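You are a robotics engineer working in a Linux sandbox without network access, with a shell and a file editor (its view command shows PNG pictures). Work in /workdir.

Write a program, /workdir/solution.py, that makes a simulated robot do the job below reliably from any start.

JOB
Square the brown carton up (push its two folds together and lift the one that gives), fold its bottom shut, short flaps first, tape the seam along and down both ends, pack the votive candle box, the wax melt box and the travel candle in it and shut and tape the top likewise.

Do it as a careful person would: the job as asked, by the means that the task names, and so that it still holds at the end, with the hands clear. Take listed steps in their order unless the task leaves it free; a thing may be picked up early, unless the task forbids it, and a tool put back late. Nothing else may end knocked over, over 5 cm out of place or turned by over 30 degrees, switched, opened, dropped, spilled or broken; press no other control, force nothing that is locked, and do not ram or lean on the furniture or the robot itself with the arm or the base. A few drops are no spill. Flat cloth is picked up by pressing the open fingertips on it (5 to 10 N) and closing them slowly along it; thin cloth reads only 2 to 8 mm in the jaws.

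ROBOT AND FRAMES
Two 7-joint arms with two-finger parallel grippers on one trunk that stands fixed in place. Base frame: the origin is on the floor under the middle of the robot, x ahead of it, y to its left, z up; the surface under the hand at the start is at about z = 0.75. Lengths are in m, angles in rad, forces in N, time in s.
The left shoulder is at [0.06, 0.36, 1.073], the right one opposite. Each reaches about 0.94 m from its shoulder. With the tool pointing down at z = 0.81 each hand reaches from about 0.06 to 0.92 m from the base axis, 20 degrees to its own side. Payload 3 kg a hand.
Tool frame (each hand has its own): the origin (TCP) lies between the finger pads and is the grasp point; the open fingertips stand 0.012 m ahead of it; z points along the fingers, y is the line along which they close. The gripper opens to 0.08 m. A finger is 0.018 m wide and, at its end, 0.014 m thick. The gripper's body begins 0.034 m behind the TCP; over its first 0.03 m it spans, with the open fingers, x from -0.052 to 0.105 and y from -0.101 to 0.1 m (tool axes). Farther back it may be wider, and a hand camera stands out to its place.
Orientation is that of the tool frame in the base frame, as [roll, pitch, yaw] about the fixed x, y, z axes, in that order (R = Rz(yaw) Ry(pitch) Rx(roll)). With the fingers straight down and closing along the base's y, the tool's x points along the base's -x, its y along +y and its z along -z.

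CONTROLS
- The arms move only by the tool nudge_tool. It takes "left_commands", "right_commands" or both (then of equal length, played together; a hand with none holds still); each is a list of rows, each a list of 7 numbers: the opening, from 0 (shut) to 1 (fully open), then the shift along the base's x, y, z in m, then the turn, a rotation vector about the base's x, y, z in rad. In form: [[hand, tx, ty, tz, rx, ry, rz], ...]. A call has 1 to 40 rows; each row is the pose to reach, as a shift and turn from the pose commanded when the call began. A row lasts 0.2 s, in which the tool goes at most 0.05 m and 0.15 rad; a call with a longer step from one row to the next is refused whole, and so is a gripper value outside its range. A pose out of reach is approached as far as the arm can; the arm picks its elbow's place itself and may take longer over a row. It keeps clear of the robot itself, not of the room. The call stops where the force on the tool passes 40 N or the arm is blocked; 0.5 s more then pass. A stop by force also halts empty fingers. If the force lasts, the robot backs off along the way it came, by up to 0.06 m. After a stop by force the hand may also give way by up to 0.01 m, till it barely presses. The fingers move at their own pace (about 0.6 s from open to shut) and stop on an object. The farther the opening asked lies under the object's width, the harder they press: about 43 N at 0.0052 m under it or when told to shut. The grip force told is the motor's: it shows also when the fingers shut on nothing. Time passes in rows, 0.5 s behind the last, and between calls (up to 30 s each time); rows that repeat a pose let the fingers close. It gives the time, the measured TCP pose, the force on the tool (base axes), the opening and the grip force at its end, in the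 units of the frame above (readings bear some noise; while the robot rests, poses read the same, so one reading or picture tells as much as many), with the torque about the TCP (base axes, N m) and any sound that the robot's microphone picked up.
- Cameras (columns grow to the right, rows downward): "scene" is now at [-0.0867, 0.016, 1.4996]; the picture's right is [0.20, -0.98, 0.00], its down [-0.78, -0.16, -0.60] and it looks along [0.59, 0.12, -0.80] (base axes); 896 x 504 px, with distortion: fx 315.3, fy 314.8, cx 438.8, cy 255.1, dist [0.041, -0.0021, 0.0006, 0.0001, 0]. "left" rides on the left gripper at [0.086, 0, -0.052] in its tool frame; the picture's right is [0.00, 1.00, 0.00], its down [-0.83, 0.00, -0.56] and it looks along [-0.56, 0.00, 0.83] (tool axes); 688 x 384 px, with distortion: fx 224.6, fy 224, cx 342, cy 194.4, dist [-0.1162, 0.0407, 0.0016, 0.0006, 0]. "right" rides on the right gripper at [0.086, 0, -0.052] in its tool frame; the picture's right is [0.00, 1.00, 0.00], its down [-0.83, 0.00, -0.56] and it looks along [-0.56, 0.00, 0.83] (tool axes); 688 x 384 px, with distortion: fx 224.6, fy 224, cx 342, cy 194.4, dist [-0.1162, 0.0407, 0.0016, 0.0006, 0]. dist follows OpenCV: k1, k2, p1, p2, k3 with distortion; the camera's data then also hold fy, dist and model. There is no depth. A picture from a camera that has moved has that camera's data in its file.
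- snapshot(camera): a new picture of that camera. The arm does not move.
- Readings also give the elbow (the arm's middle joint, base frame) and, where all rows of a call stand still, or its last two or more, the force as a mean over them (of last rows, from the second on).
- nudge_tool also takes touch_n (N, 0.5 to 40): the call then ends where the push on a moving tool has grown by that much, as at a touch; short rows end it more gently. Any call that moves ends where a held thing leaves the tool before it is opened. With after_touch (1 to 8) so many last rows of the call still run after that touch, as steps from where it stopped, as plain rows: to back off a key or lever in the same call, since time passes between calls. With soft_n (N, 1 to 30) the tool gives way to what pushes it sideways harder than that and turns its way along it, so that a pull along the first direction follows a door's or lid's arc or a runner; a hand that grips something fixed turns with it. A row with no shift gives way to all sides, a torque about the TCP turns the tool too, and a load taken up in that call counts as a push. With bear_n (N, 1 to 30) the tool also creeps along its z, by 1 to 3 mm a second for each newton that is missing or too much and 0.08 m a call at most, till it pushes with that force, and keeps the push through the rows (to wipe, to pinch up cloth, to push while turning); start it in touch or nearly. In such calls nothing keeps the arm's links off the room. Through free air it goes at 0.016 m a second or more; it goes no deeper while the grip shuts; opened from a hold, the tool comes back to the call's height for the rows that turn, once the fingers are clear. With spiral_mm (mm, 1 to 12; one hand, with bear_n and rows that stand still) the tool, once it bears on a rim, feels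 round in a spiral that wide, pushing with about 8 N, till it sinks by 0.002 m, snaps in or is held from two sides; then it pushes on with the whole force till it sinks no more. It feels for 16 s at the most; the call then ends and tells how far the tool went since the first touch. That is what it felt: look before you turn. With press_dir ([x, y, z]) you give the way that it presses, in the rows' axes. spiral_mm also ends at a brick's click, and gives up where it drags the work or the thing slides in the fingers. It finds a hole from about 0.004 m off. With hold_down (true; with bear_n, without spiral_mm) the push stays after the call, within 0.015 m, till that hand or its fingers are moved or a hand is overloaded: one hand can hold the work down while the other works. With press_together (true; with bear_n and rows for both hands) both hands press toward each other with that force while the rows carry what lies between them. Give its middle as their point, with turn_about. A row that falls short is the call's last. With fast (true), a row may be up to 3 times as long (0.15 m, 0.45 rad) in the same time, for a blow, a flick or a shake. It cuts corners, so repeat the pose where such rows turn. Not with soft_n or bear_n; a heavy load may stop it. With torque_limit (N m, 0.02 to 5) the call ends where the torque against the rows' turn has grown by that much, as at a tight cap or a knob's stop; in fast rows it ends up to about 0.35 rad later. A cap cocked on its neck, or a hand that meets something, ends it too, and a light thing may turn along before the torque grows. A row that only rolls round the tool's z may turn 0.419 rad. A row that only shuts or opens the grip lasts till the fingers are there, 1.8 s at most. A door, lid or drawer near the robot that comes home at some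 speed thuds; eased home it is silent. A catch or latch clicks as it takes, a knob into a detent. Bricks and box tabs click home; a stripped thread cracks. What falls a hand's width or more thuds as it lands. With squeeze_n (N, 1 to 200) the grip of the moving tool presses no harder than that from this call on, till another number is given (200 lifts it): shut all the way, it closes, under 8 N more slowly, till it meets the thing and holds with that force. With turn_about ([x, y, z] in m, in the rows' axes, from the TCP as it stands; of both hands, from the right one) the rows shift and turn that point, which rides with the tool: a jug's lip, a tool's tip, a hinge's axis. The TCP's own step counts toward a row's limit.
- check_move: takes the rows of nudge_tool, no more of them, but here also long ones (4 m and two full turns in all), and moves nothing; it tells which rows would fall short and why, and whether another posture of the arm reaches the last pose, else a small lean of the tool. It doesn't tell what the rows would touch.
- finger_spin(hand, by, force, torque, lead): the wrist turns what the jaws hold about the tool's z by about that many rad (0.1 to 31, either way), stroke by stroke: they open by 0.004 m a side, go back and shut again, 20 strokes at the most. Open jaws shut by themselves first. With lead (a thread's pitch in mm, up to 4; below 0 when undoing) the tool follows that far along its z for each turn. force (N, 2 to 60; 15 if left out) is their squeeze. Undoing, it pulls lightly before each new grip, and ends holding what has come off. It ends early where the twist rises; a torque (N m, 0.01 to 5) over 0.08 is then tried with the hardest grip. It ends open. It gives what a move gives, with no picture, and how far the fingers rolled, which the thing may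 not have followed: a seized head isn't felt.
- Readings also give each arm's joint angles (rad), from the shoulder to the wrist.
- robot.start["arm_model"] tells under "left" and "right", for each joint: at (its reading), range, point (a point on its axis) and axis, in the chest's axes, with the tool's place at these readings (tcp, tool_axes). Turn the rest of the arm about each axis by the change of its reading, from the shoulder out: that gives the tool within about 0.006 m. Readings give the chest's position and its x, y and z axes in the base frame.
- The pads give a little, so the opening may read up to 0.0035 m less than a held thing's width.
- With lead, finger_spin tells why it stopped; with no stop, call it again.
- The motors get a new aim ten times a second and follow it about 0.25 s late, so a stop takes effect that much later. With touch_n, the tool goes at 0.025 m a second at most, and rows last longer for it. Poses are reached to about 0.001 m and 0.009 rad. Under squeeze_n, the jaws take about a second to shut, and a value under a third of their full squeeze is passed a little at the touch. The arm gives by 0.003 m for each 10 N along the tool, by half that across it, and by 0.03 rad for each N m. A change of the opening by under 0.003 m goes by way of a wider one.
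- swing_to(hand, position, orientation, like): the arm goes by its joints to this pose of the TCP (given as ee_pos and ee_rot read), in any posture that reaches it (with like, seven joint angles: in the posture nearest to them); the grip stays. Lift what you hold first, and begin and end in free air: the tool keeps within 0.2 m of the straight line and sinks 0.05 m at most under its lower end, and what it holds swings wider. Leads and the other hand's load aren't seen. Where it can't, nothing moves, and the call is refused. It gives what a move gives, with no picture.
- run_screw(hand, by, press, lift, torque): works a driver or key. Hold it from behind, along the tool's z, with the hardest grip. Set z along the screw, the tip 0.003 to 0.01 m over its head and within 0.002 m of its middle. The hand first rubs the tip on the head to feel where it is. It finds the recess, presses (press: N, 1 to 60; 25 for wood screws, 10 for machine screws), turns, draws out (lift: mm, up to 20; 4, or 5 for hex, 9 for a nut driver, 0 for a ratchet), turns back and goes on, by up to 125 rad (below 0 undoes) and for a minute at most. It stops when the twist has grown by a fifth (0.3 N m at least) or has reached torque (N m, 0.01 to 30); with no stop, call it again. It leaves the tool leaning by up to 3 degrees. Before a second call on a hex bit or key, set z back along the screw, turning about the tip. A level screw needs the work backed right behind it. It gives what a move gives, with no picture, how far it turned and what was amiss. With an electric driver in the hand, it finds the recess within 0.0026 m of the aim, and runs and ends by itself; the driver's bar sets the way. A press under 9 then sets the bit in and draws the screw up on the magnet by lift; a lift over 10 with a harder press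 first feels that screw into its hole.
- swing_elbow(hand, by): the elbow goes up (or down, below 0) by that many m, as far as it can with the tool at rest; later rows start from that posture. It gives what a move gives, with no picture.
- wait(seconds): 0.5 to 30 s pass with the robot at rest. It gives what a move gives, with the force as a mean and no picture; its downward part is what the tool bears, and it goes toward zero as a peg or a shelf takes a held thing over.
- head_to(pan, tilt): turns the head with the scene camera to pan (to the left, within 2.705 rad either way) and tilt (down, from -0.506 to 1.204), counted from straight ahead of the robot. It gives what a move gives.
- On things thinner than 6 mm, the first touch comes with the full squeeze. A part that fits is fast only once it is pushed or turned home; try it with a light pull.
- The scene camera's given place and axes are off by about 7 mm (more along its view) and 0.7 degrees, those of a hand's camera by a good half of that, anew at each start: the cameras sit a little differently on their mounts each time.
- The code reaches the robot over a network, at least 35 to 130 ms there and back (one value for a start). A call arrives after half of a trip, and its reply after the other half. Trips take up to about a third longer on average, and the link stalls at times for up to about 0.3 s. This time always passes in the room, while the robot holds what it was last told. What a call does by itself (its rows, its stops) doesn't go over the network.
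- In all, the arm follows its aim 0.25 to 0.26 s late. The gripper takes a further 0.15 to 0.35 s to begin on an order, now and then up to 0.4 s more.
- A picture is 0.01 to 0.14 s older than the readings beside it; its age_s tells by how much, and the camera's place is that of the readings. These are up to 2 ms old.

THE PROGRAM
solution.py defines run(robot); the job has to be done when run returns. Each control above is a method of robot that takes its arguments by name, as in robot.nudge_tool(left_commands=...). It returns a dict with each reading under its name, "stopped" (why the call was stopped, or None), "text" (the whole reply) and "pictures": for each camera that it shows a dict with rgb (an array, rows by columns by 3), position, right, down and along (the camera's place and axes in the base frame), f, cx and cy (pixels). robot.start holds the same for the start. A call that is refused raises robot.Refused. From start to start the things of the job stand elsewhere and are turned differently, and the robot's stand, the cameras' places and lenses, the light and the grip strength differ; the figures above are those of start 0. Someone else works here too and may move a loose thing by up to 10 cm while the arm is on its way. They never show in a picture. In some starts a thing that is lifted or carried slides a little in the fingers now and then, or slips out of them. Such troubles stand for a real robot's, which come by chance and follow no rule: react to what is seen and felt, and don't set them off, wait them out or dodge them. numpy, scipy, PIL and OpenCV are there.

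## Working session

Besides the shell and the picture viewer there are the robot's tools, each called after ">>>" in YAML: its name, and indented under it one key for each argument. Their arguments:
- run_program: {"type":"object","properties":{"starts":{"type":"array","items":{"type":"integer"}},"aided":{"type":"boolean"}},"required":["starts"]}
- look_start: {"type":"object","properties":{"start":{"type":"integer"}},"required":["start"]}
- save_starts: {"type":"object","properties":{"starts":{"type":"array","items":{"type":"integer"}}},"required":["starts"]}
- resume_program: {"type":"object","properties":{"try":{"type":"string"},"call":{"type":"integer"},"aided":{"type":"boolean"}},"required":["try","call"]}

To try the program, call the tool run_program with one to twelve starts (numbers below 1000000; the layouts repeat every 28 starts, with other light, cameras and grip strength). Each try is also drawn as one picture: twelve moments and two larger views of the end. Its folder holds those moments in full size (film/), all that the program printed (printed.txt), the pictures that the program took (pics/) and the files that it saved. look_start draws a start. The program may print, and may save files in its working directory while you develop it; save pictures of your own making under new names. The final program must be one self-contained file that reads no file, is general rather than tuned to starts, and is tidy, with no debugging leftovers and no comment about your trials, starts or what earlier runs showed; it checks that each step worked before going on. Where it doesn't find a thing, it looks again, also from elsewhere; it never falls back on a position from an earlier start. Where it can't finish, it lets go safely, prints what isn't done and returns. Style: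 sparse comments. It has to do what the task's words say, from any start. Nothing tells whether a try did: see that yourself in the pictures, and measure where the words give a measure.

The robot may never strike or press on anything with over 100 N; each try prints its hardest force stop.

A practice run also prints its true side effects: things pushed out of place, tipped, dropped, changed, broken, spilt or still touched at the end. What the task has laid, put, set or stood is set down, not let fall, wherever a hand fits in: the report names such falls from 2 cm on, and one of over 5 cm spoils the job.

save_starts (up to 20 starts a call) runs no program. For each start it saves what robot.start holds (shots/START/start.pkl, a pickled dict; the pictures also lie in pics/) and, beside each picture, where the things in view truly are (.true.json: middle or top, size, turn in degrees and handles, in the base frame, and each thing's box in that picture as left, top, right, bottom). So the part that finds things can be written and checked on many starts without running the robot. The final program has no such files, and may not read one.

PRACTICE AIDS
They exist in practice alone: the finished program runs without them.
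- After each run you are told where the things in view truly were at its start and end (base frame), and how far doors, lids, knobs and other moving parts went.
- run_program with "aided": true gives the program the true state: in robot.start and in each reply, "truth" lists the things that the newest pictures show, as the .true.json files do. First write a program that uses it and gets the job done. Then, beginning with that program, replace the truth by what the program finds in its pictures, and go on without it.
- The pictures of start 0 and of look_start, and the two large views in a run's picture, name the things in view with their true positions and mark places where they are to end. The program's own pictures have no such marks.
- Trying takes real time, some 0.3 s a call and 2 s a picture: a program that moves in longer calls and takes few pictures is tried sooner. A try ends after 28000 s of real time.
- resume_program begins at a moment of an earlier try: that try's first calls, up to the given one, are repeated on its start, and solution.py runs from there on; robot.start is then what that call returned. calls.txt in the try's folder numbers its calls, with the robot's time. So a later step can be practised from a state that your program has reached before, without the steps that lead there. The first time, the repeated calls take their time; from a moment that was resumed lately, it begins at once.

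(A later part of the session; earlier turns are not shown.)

```bash
cd /workdir && cat src/b_arm.py src/c_rig.py
```

```text
def lattice(xs, ys, zs, radius):
    return [(x, y, z, radius) for x in xs for y in ys for z in zs]


# Balls (x, y, z, radius) that cover the hand, in the tool frame.
HAND = np.array(
    lattice([0], np.linspace(-0.082, 0.082, 7), [-0.056, -0.088], 0.023)
    + lattice([-0.036], [0], [-0.055, -0.07], 0.02)
    + lattice([0.092], [0], [-0.062], 0.026)
    + lattice([0.06], [0], [-0.09], 0.018)
    + lattice([0], [0], [-0.135, -0.18], 0.05))
GUN_BALLS = np.array(
    [(-0.065 + 0.028 * np.cos(a), 0.027 + 0.028 * np.sin(a), 0, 0.029) for a in np.arange(8) * np.pi / 4]
    + lattice([0.107, 0.065], [0], [0], 0.018) + lattice([-0.165, -0.138], [-0.025], [-0.014, 0.014], 0.016))
GUN_BALLS[:, :3] = GUN_BALLS[:, :3] @ DOWN @ ON_GUN
# Balls that cover the links: link, x, y (inward), z from the shoulder with all joints at zero, radius.
LINKS = np.array([
    (1, 0, 0, 0.1, 0.07), (2, 0, 0, 0.2, 0.07), (2, 0.03, 0, 0.28, 0.07),
    (2, 0.0825, 0.045, 0.316, 0.065), (2, 0.0825, -0.045, 0.316, 0.065),
    (3, 0.02, 0, 0.37, 0.07), (3, 0, 0, 0.44, 0.065), (4, 0, 0.01, 0.5, 0.062),
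    (4, 0, 0.06, 0.56, 0.045), (4, 0, 0.085, 0.63, 0.04), (4, 0, 0.07, 0.7, 0.058),
    (5, 0, 0, 0.7, 0.055), (5, -0.088, 0, 0.665, 0.052), (5, -0.088, 0, 0.71, 0.052)])


def finger_balls(opening):
    half = opening * 0.04
    return np.array(lattice([-0.002, 0.002], both(half + 0.007), [0.005, -0.004], 0.007) + lattice([0], both(half + 0.012), [-0.021], 0.012))


def hand_balls(poses, *extra):
    """The balls of a hand along a path, in the room."""
    balls = np.vstack([HAND, *extra])
    return np.vstack([np.column_stack([p + balls[:, :3] @ R.T, balls[:, 3]]) for p, R in dense(poses)])


def hand_cloud(poses):
    balls = hand_balls(poses)
    return Cloud(balls[:, :3], balls[:, 3])


def clearance(balls, blocks):
    return min([1.0] + [(block.distance(balls[:, :3]) - balls[:, 3]).min() for block in blocks])


class Arm:
    def __init__(self, side, model, chest):
        self.side, self.limits = side, np.array(model['range'], float)
        self.points = np.array(model['point'], float) + chest
        self.axes = np.array([unit(a) for a in model['axis']])
        self.cross = np.array([np.cross(np.eye(3), a) for a in self.axes])
        self.tcp = np.array(model['tcp'], float) + chest
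        self.tool = Rotation.from_matrix(np.array(model['tool_axes']).T).as_matrix()
        self.zero = np.array(model['at'], float)
        R, t = self.links(np.zeros((1, 7)))
        link = LINKS[:, 0].astype(int)
        upright = vec(*self.points[0, :2], chest[2]) + LINKS[:, 1:4] * [1, -OUT[side], 1]
        self.link, self.balls = link, np.einsum('bji,bj->bi', R[0, link], upright - t[0, link])

    def links(self, q):
        d = (q - self.zero)[:, :, None, None]
        r = np.eye(3) + np.sin(d) * self.cross + (1 - np.cos(d)) * (self.cross @ self.cross)
        shift = self.points - np.einsum('njab,jb->nja', r, self.points)
        R, t = r.copy(), shift.copy()
        for j in range(1, 7):
            R[:, j] = R[:, j - 1] @ r[:, j]
            t[:, j] = t[:, j - 1] + np.einsum('nab,nb->na', R[:, j - 1], shift[:, j])
        return R, t

    def forward(self, q):
        R, t = self.links(q)
        p = R[:, 6] @ self.tcp + t[:, 6]
        axes = np.einsum('njab,jb->nja', R, self.axes)
        points = np.einsum('njab,jb->nja', R, self.points) + t
        J = np.concatenate([cross(axes, p[:, None] - points), axes], 2).transpose(0, 2, 1)
        return p, R[:, 6] @ self.tool, J

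    def approach(self, q, pose, damping=1e-5, most=0.4):
        p, R, J = self.forward(q)
        error = np.concatenate([pose[0] - p, rotvec(pose[1] @ R.transpose(0, 2, 1))], 1)
        JJ = J @ J.transpose(0, 2, 1) + damping * np.eye(6)
        dq = np.einsum('nij,ni->nj', J, np.linalg.solve(JJ, error[..., None])[..., 0])
        return q + dq * np.minimum(1, most / (np.abs(dq).max(1, keepdims=True) + 1e-9)), np.abs(error).max(1)

    def postures(self, pose, near):
        """Postures with the elbow up that reach a pose."""
        rng = np.random.default_rng(0)
        low, high = vec(-1.6, -0.9, -1.6, 1.0, -2.4, 0.0, -3.3), vec(1.6, 1.2, 1.6, 2.9, 2.4, 2.6, 1.8)
        q = np.vstack([near + rng.normal(0, 0.35, (40, 7)), rng.uniform(low, high, (120, 7))])
        for k in range(30):
            q, error = self.approach(q, pose, 1e-3 if k < 24 else 1e-6)
            q = np.clip(q, *self.limits.T)
        q = q[(error < 1e-3) & (np.abs(q[:, [0, 2]]) < 2.2).all(1)]
        return q[np.unique(np.round(q / 0.25), axis=0, return_index=True)[1]] if len(q) else q

    def follow(self, q, poses):
        """The joints' least motion along the poses, and how far it falls short of them."""
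        track, short = [], np.zeros(len(q))
        for pose in poses:
            q = self.approach(self.approach(q, pose)[0], pose)[0]
            q, error = self.approach(q, pose)
            short = np.maximum(short, error)
            track.append(q)
        return np.stack(track, 1), short

    def body(self, q, extra=()):
        """Balls of links, hand and load for joint angles of any leading shape."""
        R, t = self.links(q.reshape(-1, 7))
        hand = np.vstack([HAND, *extra])
        at = np.concatenate([np.einsum('nbij,bj->nbi', R[:, self.link], self.balls) + t[:, self.link],
                             np.einsum('nij,bj->nbi', R[:, 6], hand[:, :3] @ self.tool.T + self.tcp) + t[:, 6, None]], 1)
        return at.reshape(*q.shape[:-1], -1, 3), np.concatenate([LINKS[:, 4], hand[:, 3]])

    def ease(self, track):
        """How far a track keeps from the joints' limits and from singular postures."""
        limit = np.minimum(track - self.limits[:, 0], self.limits[:, 1] - track).min((1, 2))
        J = self.forward(track.reshape(-1, 7))[2] * vec(3, 3, 3, 1, 1, 1)[:, None]
        agility = np.linalg.svd(J, compute_uv=False)[:, -1].reshape(track.shape[:2]).min(1)
        return limit, agility


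class Rig:
    """Both arms: keeps the commanded poses, picks postures and keeps clear of the room."""

    def __init__(self, robot):
        self.robot, self.now = robot, dict(robot.start)
        chest = np.array(self.now['chest position'], float)
        self.arm = {s: Arm(s, self.now['arm_model'][s], chest) for s in SIDES}
        self.aimed = {s: self.pose(s) for s in SIDES}
        self.grip = {s: min(1.0, self.width(s) / 0.08) for s in SIDES}
        self.load, self.planned = dict.fromkeys(SIDES, ()), dict.fromkeys(SIDES, ())
        self.room, self.heard = {}, ''

    def pose(self, side):
        return np.array(self.now[side + '_ee_pos']), Rotation.from_euler('xyz', self.now[side + '_ee_rot']).as_matrix()

    def force(self, side):
        return np.array(self.now[side + '_contact_force'])

    def width(self, side):
        return self.now[side + '_grip_width']

    def holds(self, side):
        return self.grip[side] < 0.05 and self.width(side) > 0.012 and 'left the tool' not in str(self.now['stopped'])

    def joints(self, side):
        return np.array(self.now[side + '_joint angles'])

    def shifted(self, side, by):
        return self.aimed[side][0] + by, self.aimed[side][1]

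    def read(self, reply):
        self.now.update(reply)
        self.heard += ' '.join(line for line in reply['text'].split('\n') if line.startswith('heard'))

    def wait(self, seconds=0.5):
        self.read(self.robot.wait(seconds=seconds))

    def move(self, paths, step=0.045, angle=0.14, **options):
        """Plays waypoints (position, rotation[, opening]) of one or both hands together; tells if it was stopped."""
        last, grip, rows = dict(self.aimed), dict(self.grip), {s: [] for s in paths}
        for k in range(max(map(len, paths.values()))):
            goal = {s: path[min(k, len(path) - 1)] for s, path in paths.items()}
            n = max(steps(last[s], goal[s], step, angle) for s in paths)
            for s in paths:
                grip[s] = goal[s][2] if len(goal[s]) > 2 else grip[s]
                rows[s] += [(*between(last[s], goal[s], (i + 1) / n), grip[s]) for i in range(n)]
                last[s] = goal[s][:2]
        audit(self, rows)  # DEV
        most = 40
        most = FINE[0] or most  # DEV
        for first in range(0, len(next(iter(rows.values()))), most):
            part = {s: rows[s][first:first + most] for s in paths}
            commands = {s + '_commands': [[float(g), *map(float, p - self.aimed[s][0]), *map(float, rotvec(R @ self.aimed[s][1].T))]
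                                          for p, R, g in part[s]] for s in paths}
            self.read(self.robot.nudge_tool(**commands, **options))
            stopped = bool(self.now['stopped']) or 'out of reach' in self.now['text']
            for s in paths:
                self.aimed[s], self.grip[s] = part[s][-1][:2], part[s][-1][2]
                stopped |= steps(self.pose(s), self.aimed[s], 0.025, 0.15) > 1
            trace(self, paths, stopped, options)  # DEV
            if stopped:
                self.aimed.update({s: self.pose(s) for s in paths})
                return True
        return False

    def go(self, paths, step=0.045, angle=0.14):
        if self.move(paths, step, angle):
            raise Failed(self.now['stopped'] or 'a hand fell short of its place')

    def set_grip(self, side, opening):
        self.move({side: [(*self.aimed[side], opening)]})

    def bear(self, ways, force, most, give=GIVE, rest=0.0):
        """Moves hands on, each its way, till they press with a force; tells how far each went."""
        gone = dict.fromkeys(ways, 0.0)
        for _ in range(14):
            missing = {s: force + (self.force(s) - rest) @ way for s, way in ways.items()}
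            if max(missing.values()) < 0.2 * force:
                return gone
            if max(gone.values()) >= most:
                break
            by = {s: np.clip(missing[s] * give * (1.5 if missing[s] > 0.8 * force else 1), 0, 0.004) for s in ways}
            self.go({s: [self.shifted(s, ways[s] * by[s])] for s in ways})
            gone = {s: gone[s] + by[s] for s in ways}
        raise Failed('a hand met nothing to press on')

    def standing(self, side):
        return Way(side, [self.aimed[side]], self.grip[side], None, self.load[side])

    def body(self, way, q):
        return self.arm[way.side].body(q, [finger_balls(way.opening), *way.load])

    def gaps(self, way, tracks, ignore=()):
        """The least clearance of the links and of the hand, for each track."""
        at, radius = self.body(way, tracks)
        gap, links, hand = np.full(at.shape[:-1], 1.0), len(LINKS), len(LINKS) + len(HAND)
        gap[..., :hand] = at[..., :hand, 2] - TABLE
        for name, blocks in self.room.items():
            for block in blocks * (name not in ignore):
                gap = np.minimum(gap, block.distance(at))
        gap = (gap - radius).min(1)
        return np.array([gap[:, :links].min(1), gap[:, links:].min(1)])

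    def apart(self, way, tracks):
        """How near the arm comes to the other one, as that stands, on each track."""
        other = OTHER[way.side]
        at, radius = self.body(way, tracks)
        return (Cloud(*self.body(self.standing(other), self.joints(other))).distance(at) - radius).min((-2, -1))

    def rate(self, way, q, ignore=(), slack=(0, 0)):
        """Rates start postures for a way: 1 is ample, under 0 impossible."""
        tracks, short = self.arm[way.side].follow(q, dense(way.poses))
        limit, agility = self.arm[way.side].ease(tracks)
        links, hand = self.gaps(way, tracks, ignore)
        marks = np.array([(limit - 0.06) / 0.25, (agility - 0.05) / 0.15, (links + slack[0]) / 0.04,
                          0.3 + (hand + slack[1]) / 0.015, 2 - short / 0.001, 1.5 - 0.45 * np.abs(tracks[..., 2]).max(1)])
        mark = np.minimum(marks, 1).min(0) + 0.03 * np.minimum(marks[:3], 3).sum(0) * (marks.min(0) > 0)
        spacing = np.ones(len(q))  # DEV
        for cloud in way.shun:
            spacing = (cloud.distance(self.body(way, tracks[:, ::-2])[0][..., :len(LINKS), :]) - LINKS[:, 4]).min((1, 2))
            mark *= np.clip(0.45 + spacing / 0.05, 0.15, 1)
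        self.marks = np.vstack([marks, spacing * 100])  # DEV
        return mark, tracks

    def best(self, way, ignore=()):
        q = self.arm[way.side].postures(way.poses[0], self.joints(way.side))
        if not len(q):
            return np.array([-9.0]), None
        marks, tracks = self.rate(way, q, ignore)
        order = np.argsort(-marks + 0.02 * abs(marks.max()) * np.abs(q - self.joints(way.side)).sum(1))
        self.marks = self.marks[:, order]  # DEV
        return marks[order], tracks[order]

    def choose(self, ways, ignore=('carton',), enough=0.8):
        """The first of the ways that is ample, else the best, with its mark."""
        best = -9.0, ways[0]
        blocks = [block for name, blocks in self.room.items() if name not in ignore for block in blocks]
        for way in ways:
            hopes = 0.4 + clearance(hand_balls(way.poses, finger_balls(way.opening), *way.load), blocks) / 0.015
            if hopes > max(best[0], -0.5):
                mark = self.best(way, ignore)[0][0]
                best = (mark, way) if mark > best[0] + 0.05 else best
            if best[0] > enough:
                break
        return best

    def enter(self, ways, ignore=('carton',), beside=False):
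        """Chooses among the ways and brings the hand to its beginning. The other hand makes room, unless this one is to work beside it."""
        if beside:
            ways = [way._replace(shun=way.shun + self.planned[OTHER[way.side]]) for way in ways]
        way = self.choose(ways, ignore)[1]
        side, (marks, tracks) = way.side, self.best(way, ignore)
        note_mark(self, side, marks)  # DEV
        if marks[0] < 0:
            raise Unreachable(f'the {side} hand cannot reach its place')
        tracks = tracks[marks >= 0.75 * marks[0]][:8]

        def arrives():
            return self.glide(way, ignore, marks[0], beside) or self.swing_over(way, tracks)

        if not ((beside or self.apart(way, tracks[0]) > 0.025) and arrives()):
            if beside or not (self.make_room(OTHER[side], Cloud(*self.body(way, tracks[0, ::3]))) and arrives()):
                raise Unreachable(f'there is no clear way for the {side} arm')
        self.planned[side] = (Cloud(*self.body(way, self.arm[side].follow(self.joints(side)[None], dense(way.poses, 0.06, 0.3))[0])),)
        return way

    def enter_both(self, left, right):
        way = self.choose(right)[1]
        return self.enter([other._replace(shun=other.shun or (hand_cloud(way.poses),)) for other in left]), self.enter([way], beside=True)

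    def make_room(self, side, cloud):
        self.planned[OTHER[side]], self.room['move'] = (cloud,), [cloud]
        way = self.choose([self.standing(side)._replace(poses=[(vec(x, OUT[side] * y, z), leaning(OUT[side] * EY, 10 * DEG))])
                           for y, z in ((0.38, 1.12), (0.5, 1.15), (0.28, 1.2), (0.42, 1.3), (0.62, 1.2)) for x in (0.42, 0.3, 0.55, 0.15)], ())[1]
        del self.room['move']
        return self.enter([way], (), beside=True)

    def leeway(self, way, *postures):
        """By how much links and hand may come nearer to the room than usual, as they do at the ends of a way."""
        return np.maximum(0, 0.012 - self.gaps(way, np.array(postures)[None])[:, 0])

    def glide(self, way, ignore, wanted, beside):
        """Goes to the beginning of a way in straight lines, if that ends in a good posture."""
        side, here, goal, now = way.side, self.aimed[way.side], way.poses[0][:2], self.joints(way.side)
        top = max(here[0][2], goal[0][2])
        for route in [[goal]] + [[raised(here, z - here[0][2]), raised(goal, z - goal[0][2]), goal] for z in top + vec(0, 0.08, 0.16)]:
            transit = way._replace(poses=[here] + route, load=self.load[side], shun=())
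            track = self.arm[side].follow(now[None], dense(transit.poses))[0]
            slack, spacing = self.leeway(transit, now, track[0, -1]), self.apart(transit, track[0, :, None])
            if (self.rate(transit, now[None], slack=slack)[0][0] > 0 and (self.gaps(transit, track)[:, 0] + slack).min() > 0.008
                    and spacing.min() > min(0.02, spacing[0] - 0.003, max(0.0, spacing[-1] - 0.003))):
                mark, onward = self.rate(way, track[:, -1], ignore)
                if mark[0] > 0.85 * min(1, wanted) and (beside or self.apart(way, onward[0]) > 0.02):
                    self.go({side: [(*pose, way.opening) for pose in route]}, *(0.022, 0.08) * bool(self.load[side]))
                    return True
        return False

    def swing_over(self, way, tracks):
        """Goes to the beginning of a way by the joints, straight or through one posture between, from and to free air."""
        side, here, goal, now = way.side, self.aimed[way.side], way.poses[0][:2], self.joints(way.side)
        transit, rng = way._replace(load=self.load[side], shun=()), np.random.default_rng(0)
        slack, (low, high) = self.leeway(transit, now, tracks[0, 0]), self.arm[side].limits.T

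        def lifted(q, pose):
            for by in (0, 0.1, 0.2):
                mark, track = self.rate(transit._replace(poses=[pose, raised(pose, by)]), q[None], slack=slack)
                if not by or (mark[0] > 0 and self.apart(transit, track[0]) > -0.003):
                    yield by, track[0, -1]

        for detours, count in ((0, 8), (60, 3)):
            for first in tracks[:count, 0]:
                for (up, a), (down, b) in sorted(product(lifted(now, here), lifted(first, goal)), key=lambda pair: pair[0][0] + pair[1][0]):
                    vias = (a + b) / 2 + rng.normal(0, 1, (detours + 1, 7)) * np.linspace(0, 0.7, detours + 1)[:, None]
                    vias = np.clip(vias, low + 0.1, high - 0.1)
                    swings = np.concatenate([np.linspace(a, vias, 14), np.linspace(vias, b, 14)]).transpose(1, 0, 2)
                    clear = np.flatnonzero(np.min([*self.gaps(transit, swings), self.apart(transit, swings)], 0) > 0.015)
                    if len(clear):
                        if up or way.opening != self.grip[side]:
                            self.go({side: [(*raised(here, up), way.opening)]})
                        if clear[0]:
                            self.swing(side, vias[clear[0]])
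                        self.swing(side, b, raised(goal, down))
                        self.go({side: [goal]})
                        return True
        return False

    def swing(self, side, like, pose=None, halvings=3):
        """Swings to a posture; in parts, if the tool would stray from the straight line."""
        p, R = self.arm[side].forward(np.linspace(self.joints(side), like, 12))[:2]
        pose = pose or (p[-1], R[-1])
        if not halvings or (np.abs(p - np.linspace(p[0], p[-1], 12)).max() < 0.12 and p[:, 2].min() > min(p[0, 2], p[-1, 2]) - 0.03):
            try:
                self.read(self.robot.swing_to(hand=side, position=pose[0].tolist(), like=like.tolist(),
                                              orientation=Rotation.from_matrix(pose[1]).as_euler('xyz').tolist()))
                self.aimed[side] = self.pose(side)
                note_swing(self, side, like)  # DEV
                if self.now['stopped']:
                    raise Failed('a swing was stopped')
                return
            except self.robot.Refused:
                print('  swing refused', halvings)  # DEV
                if not halvings:
                    raise Unreachable(f'the {side} arm cannot swing to its place')
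        self.swing(side, (self.joints(side) + like) / 2, None, halvings - 1)
        self.swing(side, like, pose, halvings - 1)
```

```bash
cd /workdir && cat src/z_dev.py; cat rs.sh mk.sh; cat exp/b.py; cat exp/c.py
```

```text
np.set_printoptions(precision=4, suppress=True, linewidth=170, legacy='1.25')
import json, pickle
FINE = [0]
def trace(rig, paths, stopped, options):
    if FINE[0]:
        fr = __import__('sys')._getframe(1)
        while fr.f_code.co_name in ('move', 'go', 'set_grip', 'swing'): fr = fr.f_back
        state(rig, f'  {fr.f_code.co_name}:{fr.f_lineno} r{rig.heard.count("rip")} w{rig.width("right") * 1000:.1f} ' + ' '.join(s[0] + str((1000 * JOB[0].eyes.carton.local(rig.pose(s)[0])).round().astype(int)) for s in paths))
    extra = [l[:150] for l in rig.now['text'].split('\n') if l and l.split(':')[0].split('_')[0] not in ('t', 'left', 'right', 'chest position', 'chest axes', 'head pan, tilt', 'stops so far') and 'so far' not in l and 'joints allow' not in l and not l.startswith('stopped') and 'rip' not in l.replace('grip', '')]
    if extra: print('  TEXT', round(rig.now['t']), extra)
    if stopped and not ('touch_n' in options and 'changed' in str(rig.now['stopped'])):
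        print('  STOP', round(rig.now['t'], 1), str(rig.now['stopped'])[:110], [(s, rig.pose(s)[0] - rig.aimed[s][0]) for s in paths])
def note_mark(rig, side, marks):
    if marks[0] < 0.4: print(f'  LOW {rig.now["t"]:.0f} {side} {marks[0]:.2f}', rig.marks[:, 0].round(1) if marks[0] > -9 else '')
def note_swing(rig, side, like):
    d = np.abs(rig.joints(side) - like).max()
    if d > 0.2 or rig.now['stopped']: print('  SWING', side, d.round(2), rig.now['stopped'] or '')
    trace(rig, {}, False, {})
def T(rig): return {t['name']: t for t in rig.now.get('truth', [])}
def state(rig, tag=''):
    o = []
    for n, t in T(rig).items():
        if 'flap' in n: w = n.split(); o.append(f"{w[3][0].upper()}{w[2][0] if w[2] != 'back' else 'k'}{t['now']:.0f}")
        elif 'wall' in n and ('left' in n or 'right' in n): o.append(f"sq{t['now']:.0f}")
    F = lambda v: ','.join(f'{x:.0f}' for x in v + 0.0).replace('-0', '0')
    o = [x for x in o if not (x[0] in 'TB' and abs(float(x[2:])) < 3)]
    if sum(x[0] == 'B' and abs(float(x[2:]) - 90) < 2 for x in o) >= 3: o = [x for x in o if not (x[0] == 'B' and abs(float(x[2:]) - 90) < 2)] + ['B=']
    print(round(rig.now['t']), tag, 'L', F(rig.force('left')), 'R', F(rig.force('right')), ' '.join(sorted(set(o))))
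def audit(rig, rows):
    tr = {}; W = {s: rig.standing(s) for s in SIDES}
    for s in SIDES:
        if s not in rows: tr[s] = rig.joints(s)[None]; continue
        W[s] = W[s]._replace(opening=rows[s][-1][2])
        t, short = rig.arm[s].follow(rig.joints(s)[None], [r[:2] for r in rows[s]]); tr[s] = t[0]
        lim, ag = rig.arm[s].ease(t); who = __import__('sys')._getframe(2); names = [who.f_locals.get('name'), who.f_back.f_locals.get('name'), who.f_back.f_back.f_locals.get('name')]
        bad = [f'{n} {g:.3f}' for n in rig.room if n not in ['carton', 'tape gun'] + names for g in [rig.gaps(W[s], t, [k for k in rig.room if k != n]).min()] if g < -0.002]
        if lim[0] < 0.05 or ag[0] < 0.05 or bad: print(f'  AUDIT {rig.now["t"]:.0f} {s} limit {lim[0]:.2f} agility {ag[0]:.2f}', bad)
    (a, ra), (b, rb) = (rig.body(W[s], tr[s]) for s in SIDES)
    D = np.linalg.norm(a[..., :, None, :] - b[..., None, :, :], axis=-1) - ra[:, None] - rb
    if D.min() < -0.001: print(f'  AUDIT {rig.now["t"]:.0f} apart {D.min():.3f}', np.unravel_index(D.argmin(), D.shape)[1:])
VERBOSE = False
def note_site(f, cost, worst, chosen, rig):
    if VERBOSE: print(f'    {f} cost {cost:.2f} worst {worst:.2f} n {len(chosen)}', chosen[-1].side if chosen else '')
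def explain(rig, ways, ignore):
    o = []
    for w in ways:
        b = hand_balls(w.poses, finger_balls(w.opening), *w.load)
        g = min((clearance(b, bl), n) for n, bl in rig.room.items() if n not in ignore)
        if g[0] < -0.003: o.append(f'{g[1][:4]}{g[0] * 1000:.0f}'); continue
        m, tr = rig.best(w, ignore)
        if m[0] <= -9: o.append('--'); continue
        k = rig.marks[:6, 0].argmin(); c = 'LAKHSN'[k]
        if k == 0: L = rig.arm[w.side].limits; c = 'q' + str(1 + np.minimum(tr[0] - L[:, 0], L[:, 1] - tr[0]).min(0).argmin())
        o.append(f'{max(m[0], -0.9):.1f}{c}')
    return ' '.join(o)
SEEN = {}
def note_snap(rig, reply):
    if SEEN.get('t') != rig.now['t']: SEEN.clear(); SEEN['t'] = rig.now['t']
    SEEN.update({t['name']: t for t in reply.get('truth', [])})
def _err(a, b, period): return f'{1000 * (a.o - b.o)[0]:.0f},{1000 * (a.o - b.o)[1]:.0f},{wrap(a.yaw - b.yaw, period) / DEG:.1f}'
FITS = []
def note_fit(name, fit, mark=None): FITS.append(f'{name[:4]} n{fit.count} a{fit.agree:.2f} f{fit.found:.2f}' + (f' m{mark:.2f}' if mark else ''))
def _fits():
    s = '; '.join(FITS[-3:]); FITS.clear(); return s
def note_thing(rig, name, f):
    t = SEEN.get('red tape gun' if name == 'tape gun' else name) if SEEN.get('t') == rig.now['t'] else None; e = ''
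    if t: e = _err(f, Frame(*t['handles'][0][:2], t['yaw'] * DEG).moved(0.066) if name == 'tape gun' else Frame(*t['centre'][:2], t['yaw'] * DEG), np.pi if name != 'travel candle' else 1e-6)
    if FITS or e: print(f'{rig.now["t"]:.0f} SEE {name[:4]} {f} err {e} [{_fits()}]')
def note_box(rig, stance, f, values):
    W = [SEEN.get('brown carton' + k) for k in ('', ' back wall', ' left wall', ' right wall')]; e = ''
    if stance == 'flat':
        if W[1] and W[2]:
            C, B = np.array(W[1]['pivot'])[:2], np.array(W[2]['pivot'])[:2]; d = unit(C - B)
            e = _err(f, Frame(*(C - d * 0.17 + B + d * 0.03) / 2, np.arctan2(d[1], d[0]) + np.pi / 2), 2 * np.pi)
    else:
        P = [(np.array(a['centre']), np.array(b['centre'])) for a, b in (W[:2], W[2:]) if a and b]
        if P:
            d = max((b - a for a, b in P), key=lambda d: np.hypot(*d[:2]) * (1 + 9 * (np.linalg.norm(d) > 0.17)))
            e = _err(f, Frame(*((P[0][0] + P[0][1]) / 2)[:2], np.arctan2(d[1], d[0])), np.pi / 2)
    rig.now['truth'] = [t for t in SEEN.values() if isinstance(t, dict)]
    print(f'{rig.now["t"]:.0f} SEE {stance} {f} err {e} v', *np.round(np.array(values)[:5] / DEG).astype(int), f'[{_fits()}]', flaps(rig))
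def note_room(eyes):
    print('table', eyes.table, 'leaflets', eyes.leaflets, 'clutter', [(*corners_of(b)[:, :2].min(0).round(2), *corners_of(b)[:, :2].max(0).round(2)) for b in eyes.rig.room['clutter']])
    print('mounts', *[(c.mount * 1000).round().astype(int) for c in eyes.cameras.values()])
def note_end(job):
    import traceback; print('  RETRY', round(job.rig.now['t']), *[f'{f.name}:{f.lineno}' for f in traceback.extract_tb(__import__('sys').exc_info()[2])][1:], _fits())
    job.eyes.look()
def flaps(rig):
    o = []
    for n, t in T(rig).items():
        if 'flap' in n: w = n.split(); o.append(f"{w[3][0].upper()}{w[2][0] if w[2] != 'back' else 'k'}{t['now']:.0f}")
        elif 'wall' in n and ('left' in n or 'right' in n): o.append(f"sq{t['now']:.0f}")
    o = [x for x in o if not (x[0] in 'TB' and abs(float(x[2:])) < 3)]
    if sum(x[0] == 'B' and abs(float(x[2:]) - 90) < 2 for x in o) >= 3: o = [x for x in o if not (x[0] == 'B' and abs(float(x[2:]) - 90) < 2)] + ['B=']
    return ' '.join(sorted(set(o)))
def state(rig, tag=''):
    F = lambda v: ','.join(f'{x:.0f}' for x in v + 0.0).replace('-0', '0')
    print(round(rig.now['t']), tag, 'L', F(rig.force('left')), 'R', F(rig.force('right')), flaps(rig))
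class Counted:
    def __init__(s, robot, n=0): s._r, s.n = robot, n
    def __getattr__(s, k):
        v = getattr(s._r, k)
        if k in ('start', 'Refused'): return v
        def call(**a):
            s.n += 1
            return v(**a)
        return call
def _freeze(o, memo):
    if type(o).__name__ in ('Job', 'Rig', 'Eyes', 'Planner', 'Arm', 'Frame', 'Block', 'Camera', 'Folding', 'Cloud'):
        if id(o) not in memo:
            memo[id(o)] = r = {'__class': type(o).__name__}
            r.update({k: _freeze(v, memo) for k, v in vars(o).items() if k not in ('robot', 'models', 'views', 'pictures')})
        return memo[id(o)]
    if isinstance(o, Counter): return o
    if isinstance(o, Sight): return {'__sight': _freeze(tuple(o), memo)}
    if isinstance(o, dict): return {k: _freeze(v, memo) for k, v in o.items() if k != 'pictures'}
    if isinstance(o, (list, tuple)): return (list if isinstance(o, list) else tuple)(_freeze(v, memo) for v in o)
    return o
def _thaw(o, memo):
    if isinstance(o, dict) and '__class' in o:
        if id(o) not in memo:
            memo[id(o)] = r = object.__new__(globals()[o['__class']])
            vars(r).update({k: _thaw(v, memo) for k, v in o.items() if k != '__class'})
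        return memo[id(o)]
    if isinstance(o, Counter): return o
    if isinstance(o, dict) and '__sight' in o: return Sight(*_thaw(o['__sight'], memo))
    if isinstance(o, dict): return {k: _thaw(v, memo) for k, v in o.items()}
    if isinstance(o, (list, tuple)): return type(o)(_thaw(v, memo) for v in o)
    return o
class Enough(BaseException): pass
LAST = []
def checkpoint(job, name):
    n = getattr(job.rig.robot, 'n', -1); JOB[:] = [job]
    job.count = getattr(job, 'count', -1) + 1; tag = f'{job.count}{name}'
    print(f'== {tag} call {n} t {job.rig.now["t"]:.0f}')
    job.count -= 1; pickle.dump((n, _freeze(job, {})), open(f'ck_{tag}.pkl', 'wb')); job.count += 1
    if LAST and LAST[0] == name:
        LAST.pop(0)
        if not LAST: raise Enough
def restore(data, robot):
    n, frozen = pickle.loads(data); job = _thaw(frozen, {})
    job.rig.robot = Counted(robot, n); fresh = Eyes(job.rig); job.eyes.models, job.eyes.views = fresh.models, []
    if 'left_ee_pos' in robot.start and 'resumed' in globals():
        off = {k: np.linalg.norm(np.subtract(robot.start[k + '_ee_pos'], job.rig.now[k + '_ee_pos'])) for k in SIDES}
        job.rig.now.update({k: v for k, v in robot.start.items() if k in job.rig.now})
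        for k in SIDES:
            if off[k] > 0.0015: _print('REPLAY OFF', k, off[k].round(4)); job.rig.aimed[k] = job.rig.pose(k)
    for k, v in vars(fresh).items(): vars(job.eyes).setdefault(k, v)
    return job
_print = print; LOG = []
def guarded(job, work):
    global print
    log = open('log.txt', 'w')
    def print(*a):
        LOG.append(' '.join(map(str, a))); _print(*a, file=log, flush=True)
    try: work()
    except Enough: pass
    LAST.clear(); checkpoint(job, 'end')
    _print(*[l[:140] for l in LOG if l.startswith(('  TEXT', '  STOP', '  AUDIT', 'Trouble')) and 'snap' not in l][:8], 'UNDONE ' + ', '.join(job.undone()) if job.undone() else 'DONE', sep='\n')
def run(robot):
    job = Job(Counted(robot)); guarded(job, job.work)
JOB = []
def drift(rig):
    t = T(rig); W = [t.get('brown carton' + k) for k in ('', ' back wall', ' left wall', ' right wall')]
    P = [(np.array(a['centre']), np.array(b['centre'])) for a, b in (W[:2], W[2:]) if a and b]
    if not P or not JOB or JOB[0].eyes.carton is None: return ''
    d = max((b - a for a, b in P), key=lambda d: np.hypot(*d[:2]) * (1 + 9 * (np.linalg.norm(d) > 0.17)))
    return '@' + _err(Frame(*((P[0][0] + P[0][1]) / 2)[:2], np.arctan2(d[1], d[0])), JOB[0].eyes.carton, np.pi / 2)
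def state(rig, tag=''):
    F = lambda v: ','.join(f'{x:.0f}' for x in v + 0.0).replace('-0', '0')
    print(round(rig.now['t']), tag, 'L', F(rig.force('left')), 'R', F(rig.force('right')), flaps(rig), drift(rig))
def inspect(job):
    """Pictures of both end walls."""
    rig, (stance, f, _) = job.rig, job.eyes.sight
    for end in (1, -1):
        ways = [Way(s, [(f.at(end * x, 0, RIM[stance] + z), leaning(turn(EZ, a * DEG) @ f.x * end, 0))], 1.0) for x, z in ((0.13, 0.07), (0.11, 0.12)) for a in (0, 30, -30, 60, -60) for s in ('right', 'left')]
        job.eyes.look(rig.enter(ways, ()).side)
#!/bin/bash
# rs.sh TRY STEP [STOP-BEFORE[,..]|-] [extra.py]: builds solution.py that goes on from a checkpoint
cd /workdir; python3 - "$@" <<'P'
import sys,base64,zlib,pickle
t,step=sys.argv[1:3]; last=sys.argv[3].split(',') if len(sys.argv)>3 and sys.argv[3]!='-' else []
d=open(f'runs/{t}/ck_{step}.pkl','rb').read()
print('call',pickle.loads(d)[0])
extra=open(sys.argv[4]).read() if len(sys.argv)>4 else "def go(job): job.work()\n"
open('exp/resume.py','w').write(f"import base64, zlib\nresumed = True\nLAST[:] = {last!r}\nCK = zlib.decompress(base64.b64decode({base64.b64encode(zlib.compress(d))!r}))\n{extra}\ndef run(robot):\n    job = restore(CK, robot); guarded(job, lambda: go(job))\n")
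P
./mk.sh exp/resume.py
#!/bin/bash
# mk.sh exp.py : builds solution.py from the sources and an experiment
cd /workdir; cat src/[a-y]_*.py src/z_dev.py "$@" > solution.py; python3 -m py_compile solution.py
def tape(job, folding):
    rig, f = job.rig, folding.f
    moves = Taping(f, folding.rim)
    far, near = rig.enter(moves.ways(), beside=True).style
    job.eyes.look('right', 'scene')
    end = moves.END
    rig.wait(2); rest, rig.heard = rig.force('right'), ''
    def S(tag):
        rig.wait(1); print(tag, 'F', (rig.force('right') - rest).round(1), 'T', np.round(rig.now['right_torque'], 2), f'w {rig.width("right") * 1000:.1f}', 'rips', rig.heard.count('rip'), drift(rig))
    S(f'free {far}')
    for force in (2.5, 4, 5.5, 7):
        rig.go({'right': [moves.pose(end + 0.012, moves.low, far)]}, step=0.02)
        S('low')
        x = end + 0.012 - rig.bear({'right': -f.x}, force, 0.03, 0.0006, rest)['right']
        S(f'{force} at {1000 * (x - end):.1f}')
        for dz in (0.012, 0.024, 0.036):
            rig.go({'right': [moves.pose(x, moves.low + dz, far)]}, step=0.004); S(f'   {dz}')
        if 'rip' in rig.heard: break
        rig.go({'right': [moves.pose(end + 0.012, moves.low + dz, far)]}, step=0.01); S('off')
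    job.eyes.look('right', 'scene')
    raise Enough
def go(job):
    JOB[:] = [job]; Job.tape = tape
    job.seal()
_tape = Job.tape
def tape(self, folding):
    FINE[0] = 5
    try: _tape(self, folding)
    finally: FINE[0] = 0
Job.tape = tape
def run(robot):
    job = Job(Counted(robot)); LAST[:] = ['seal', 'review']
    def work():
        try: job.work()
        except Enough: pass
        job.review(); inspect(job)
    guarded(job, work)
```

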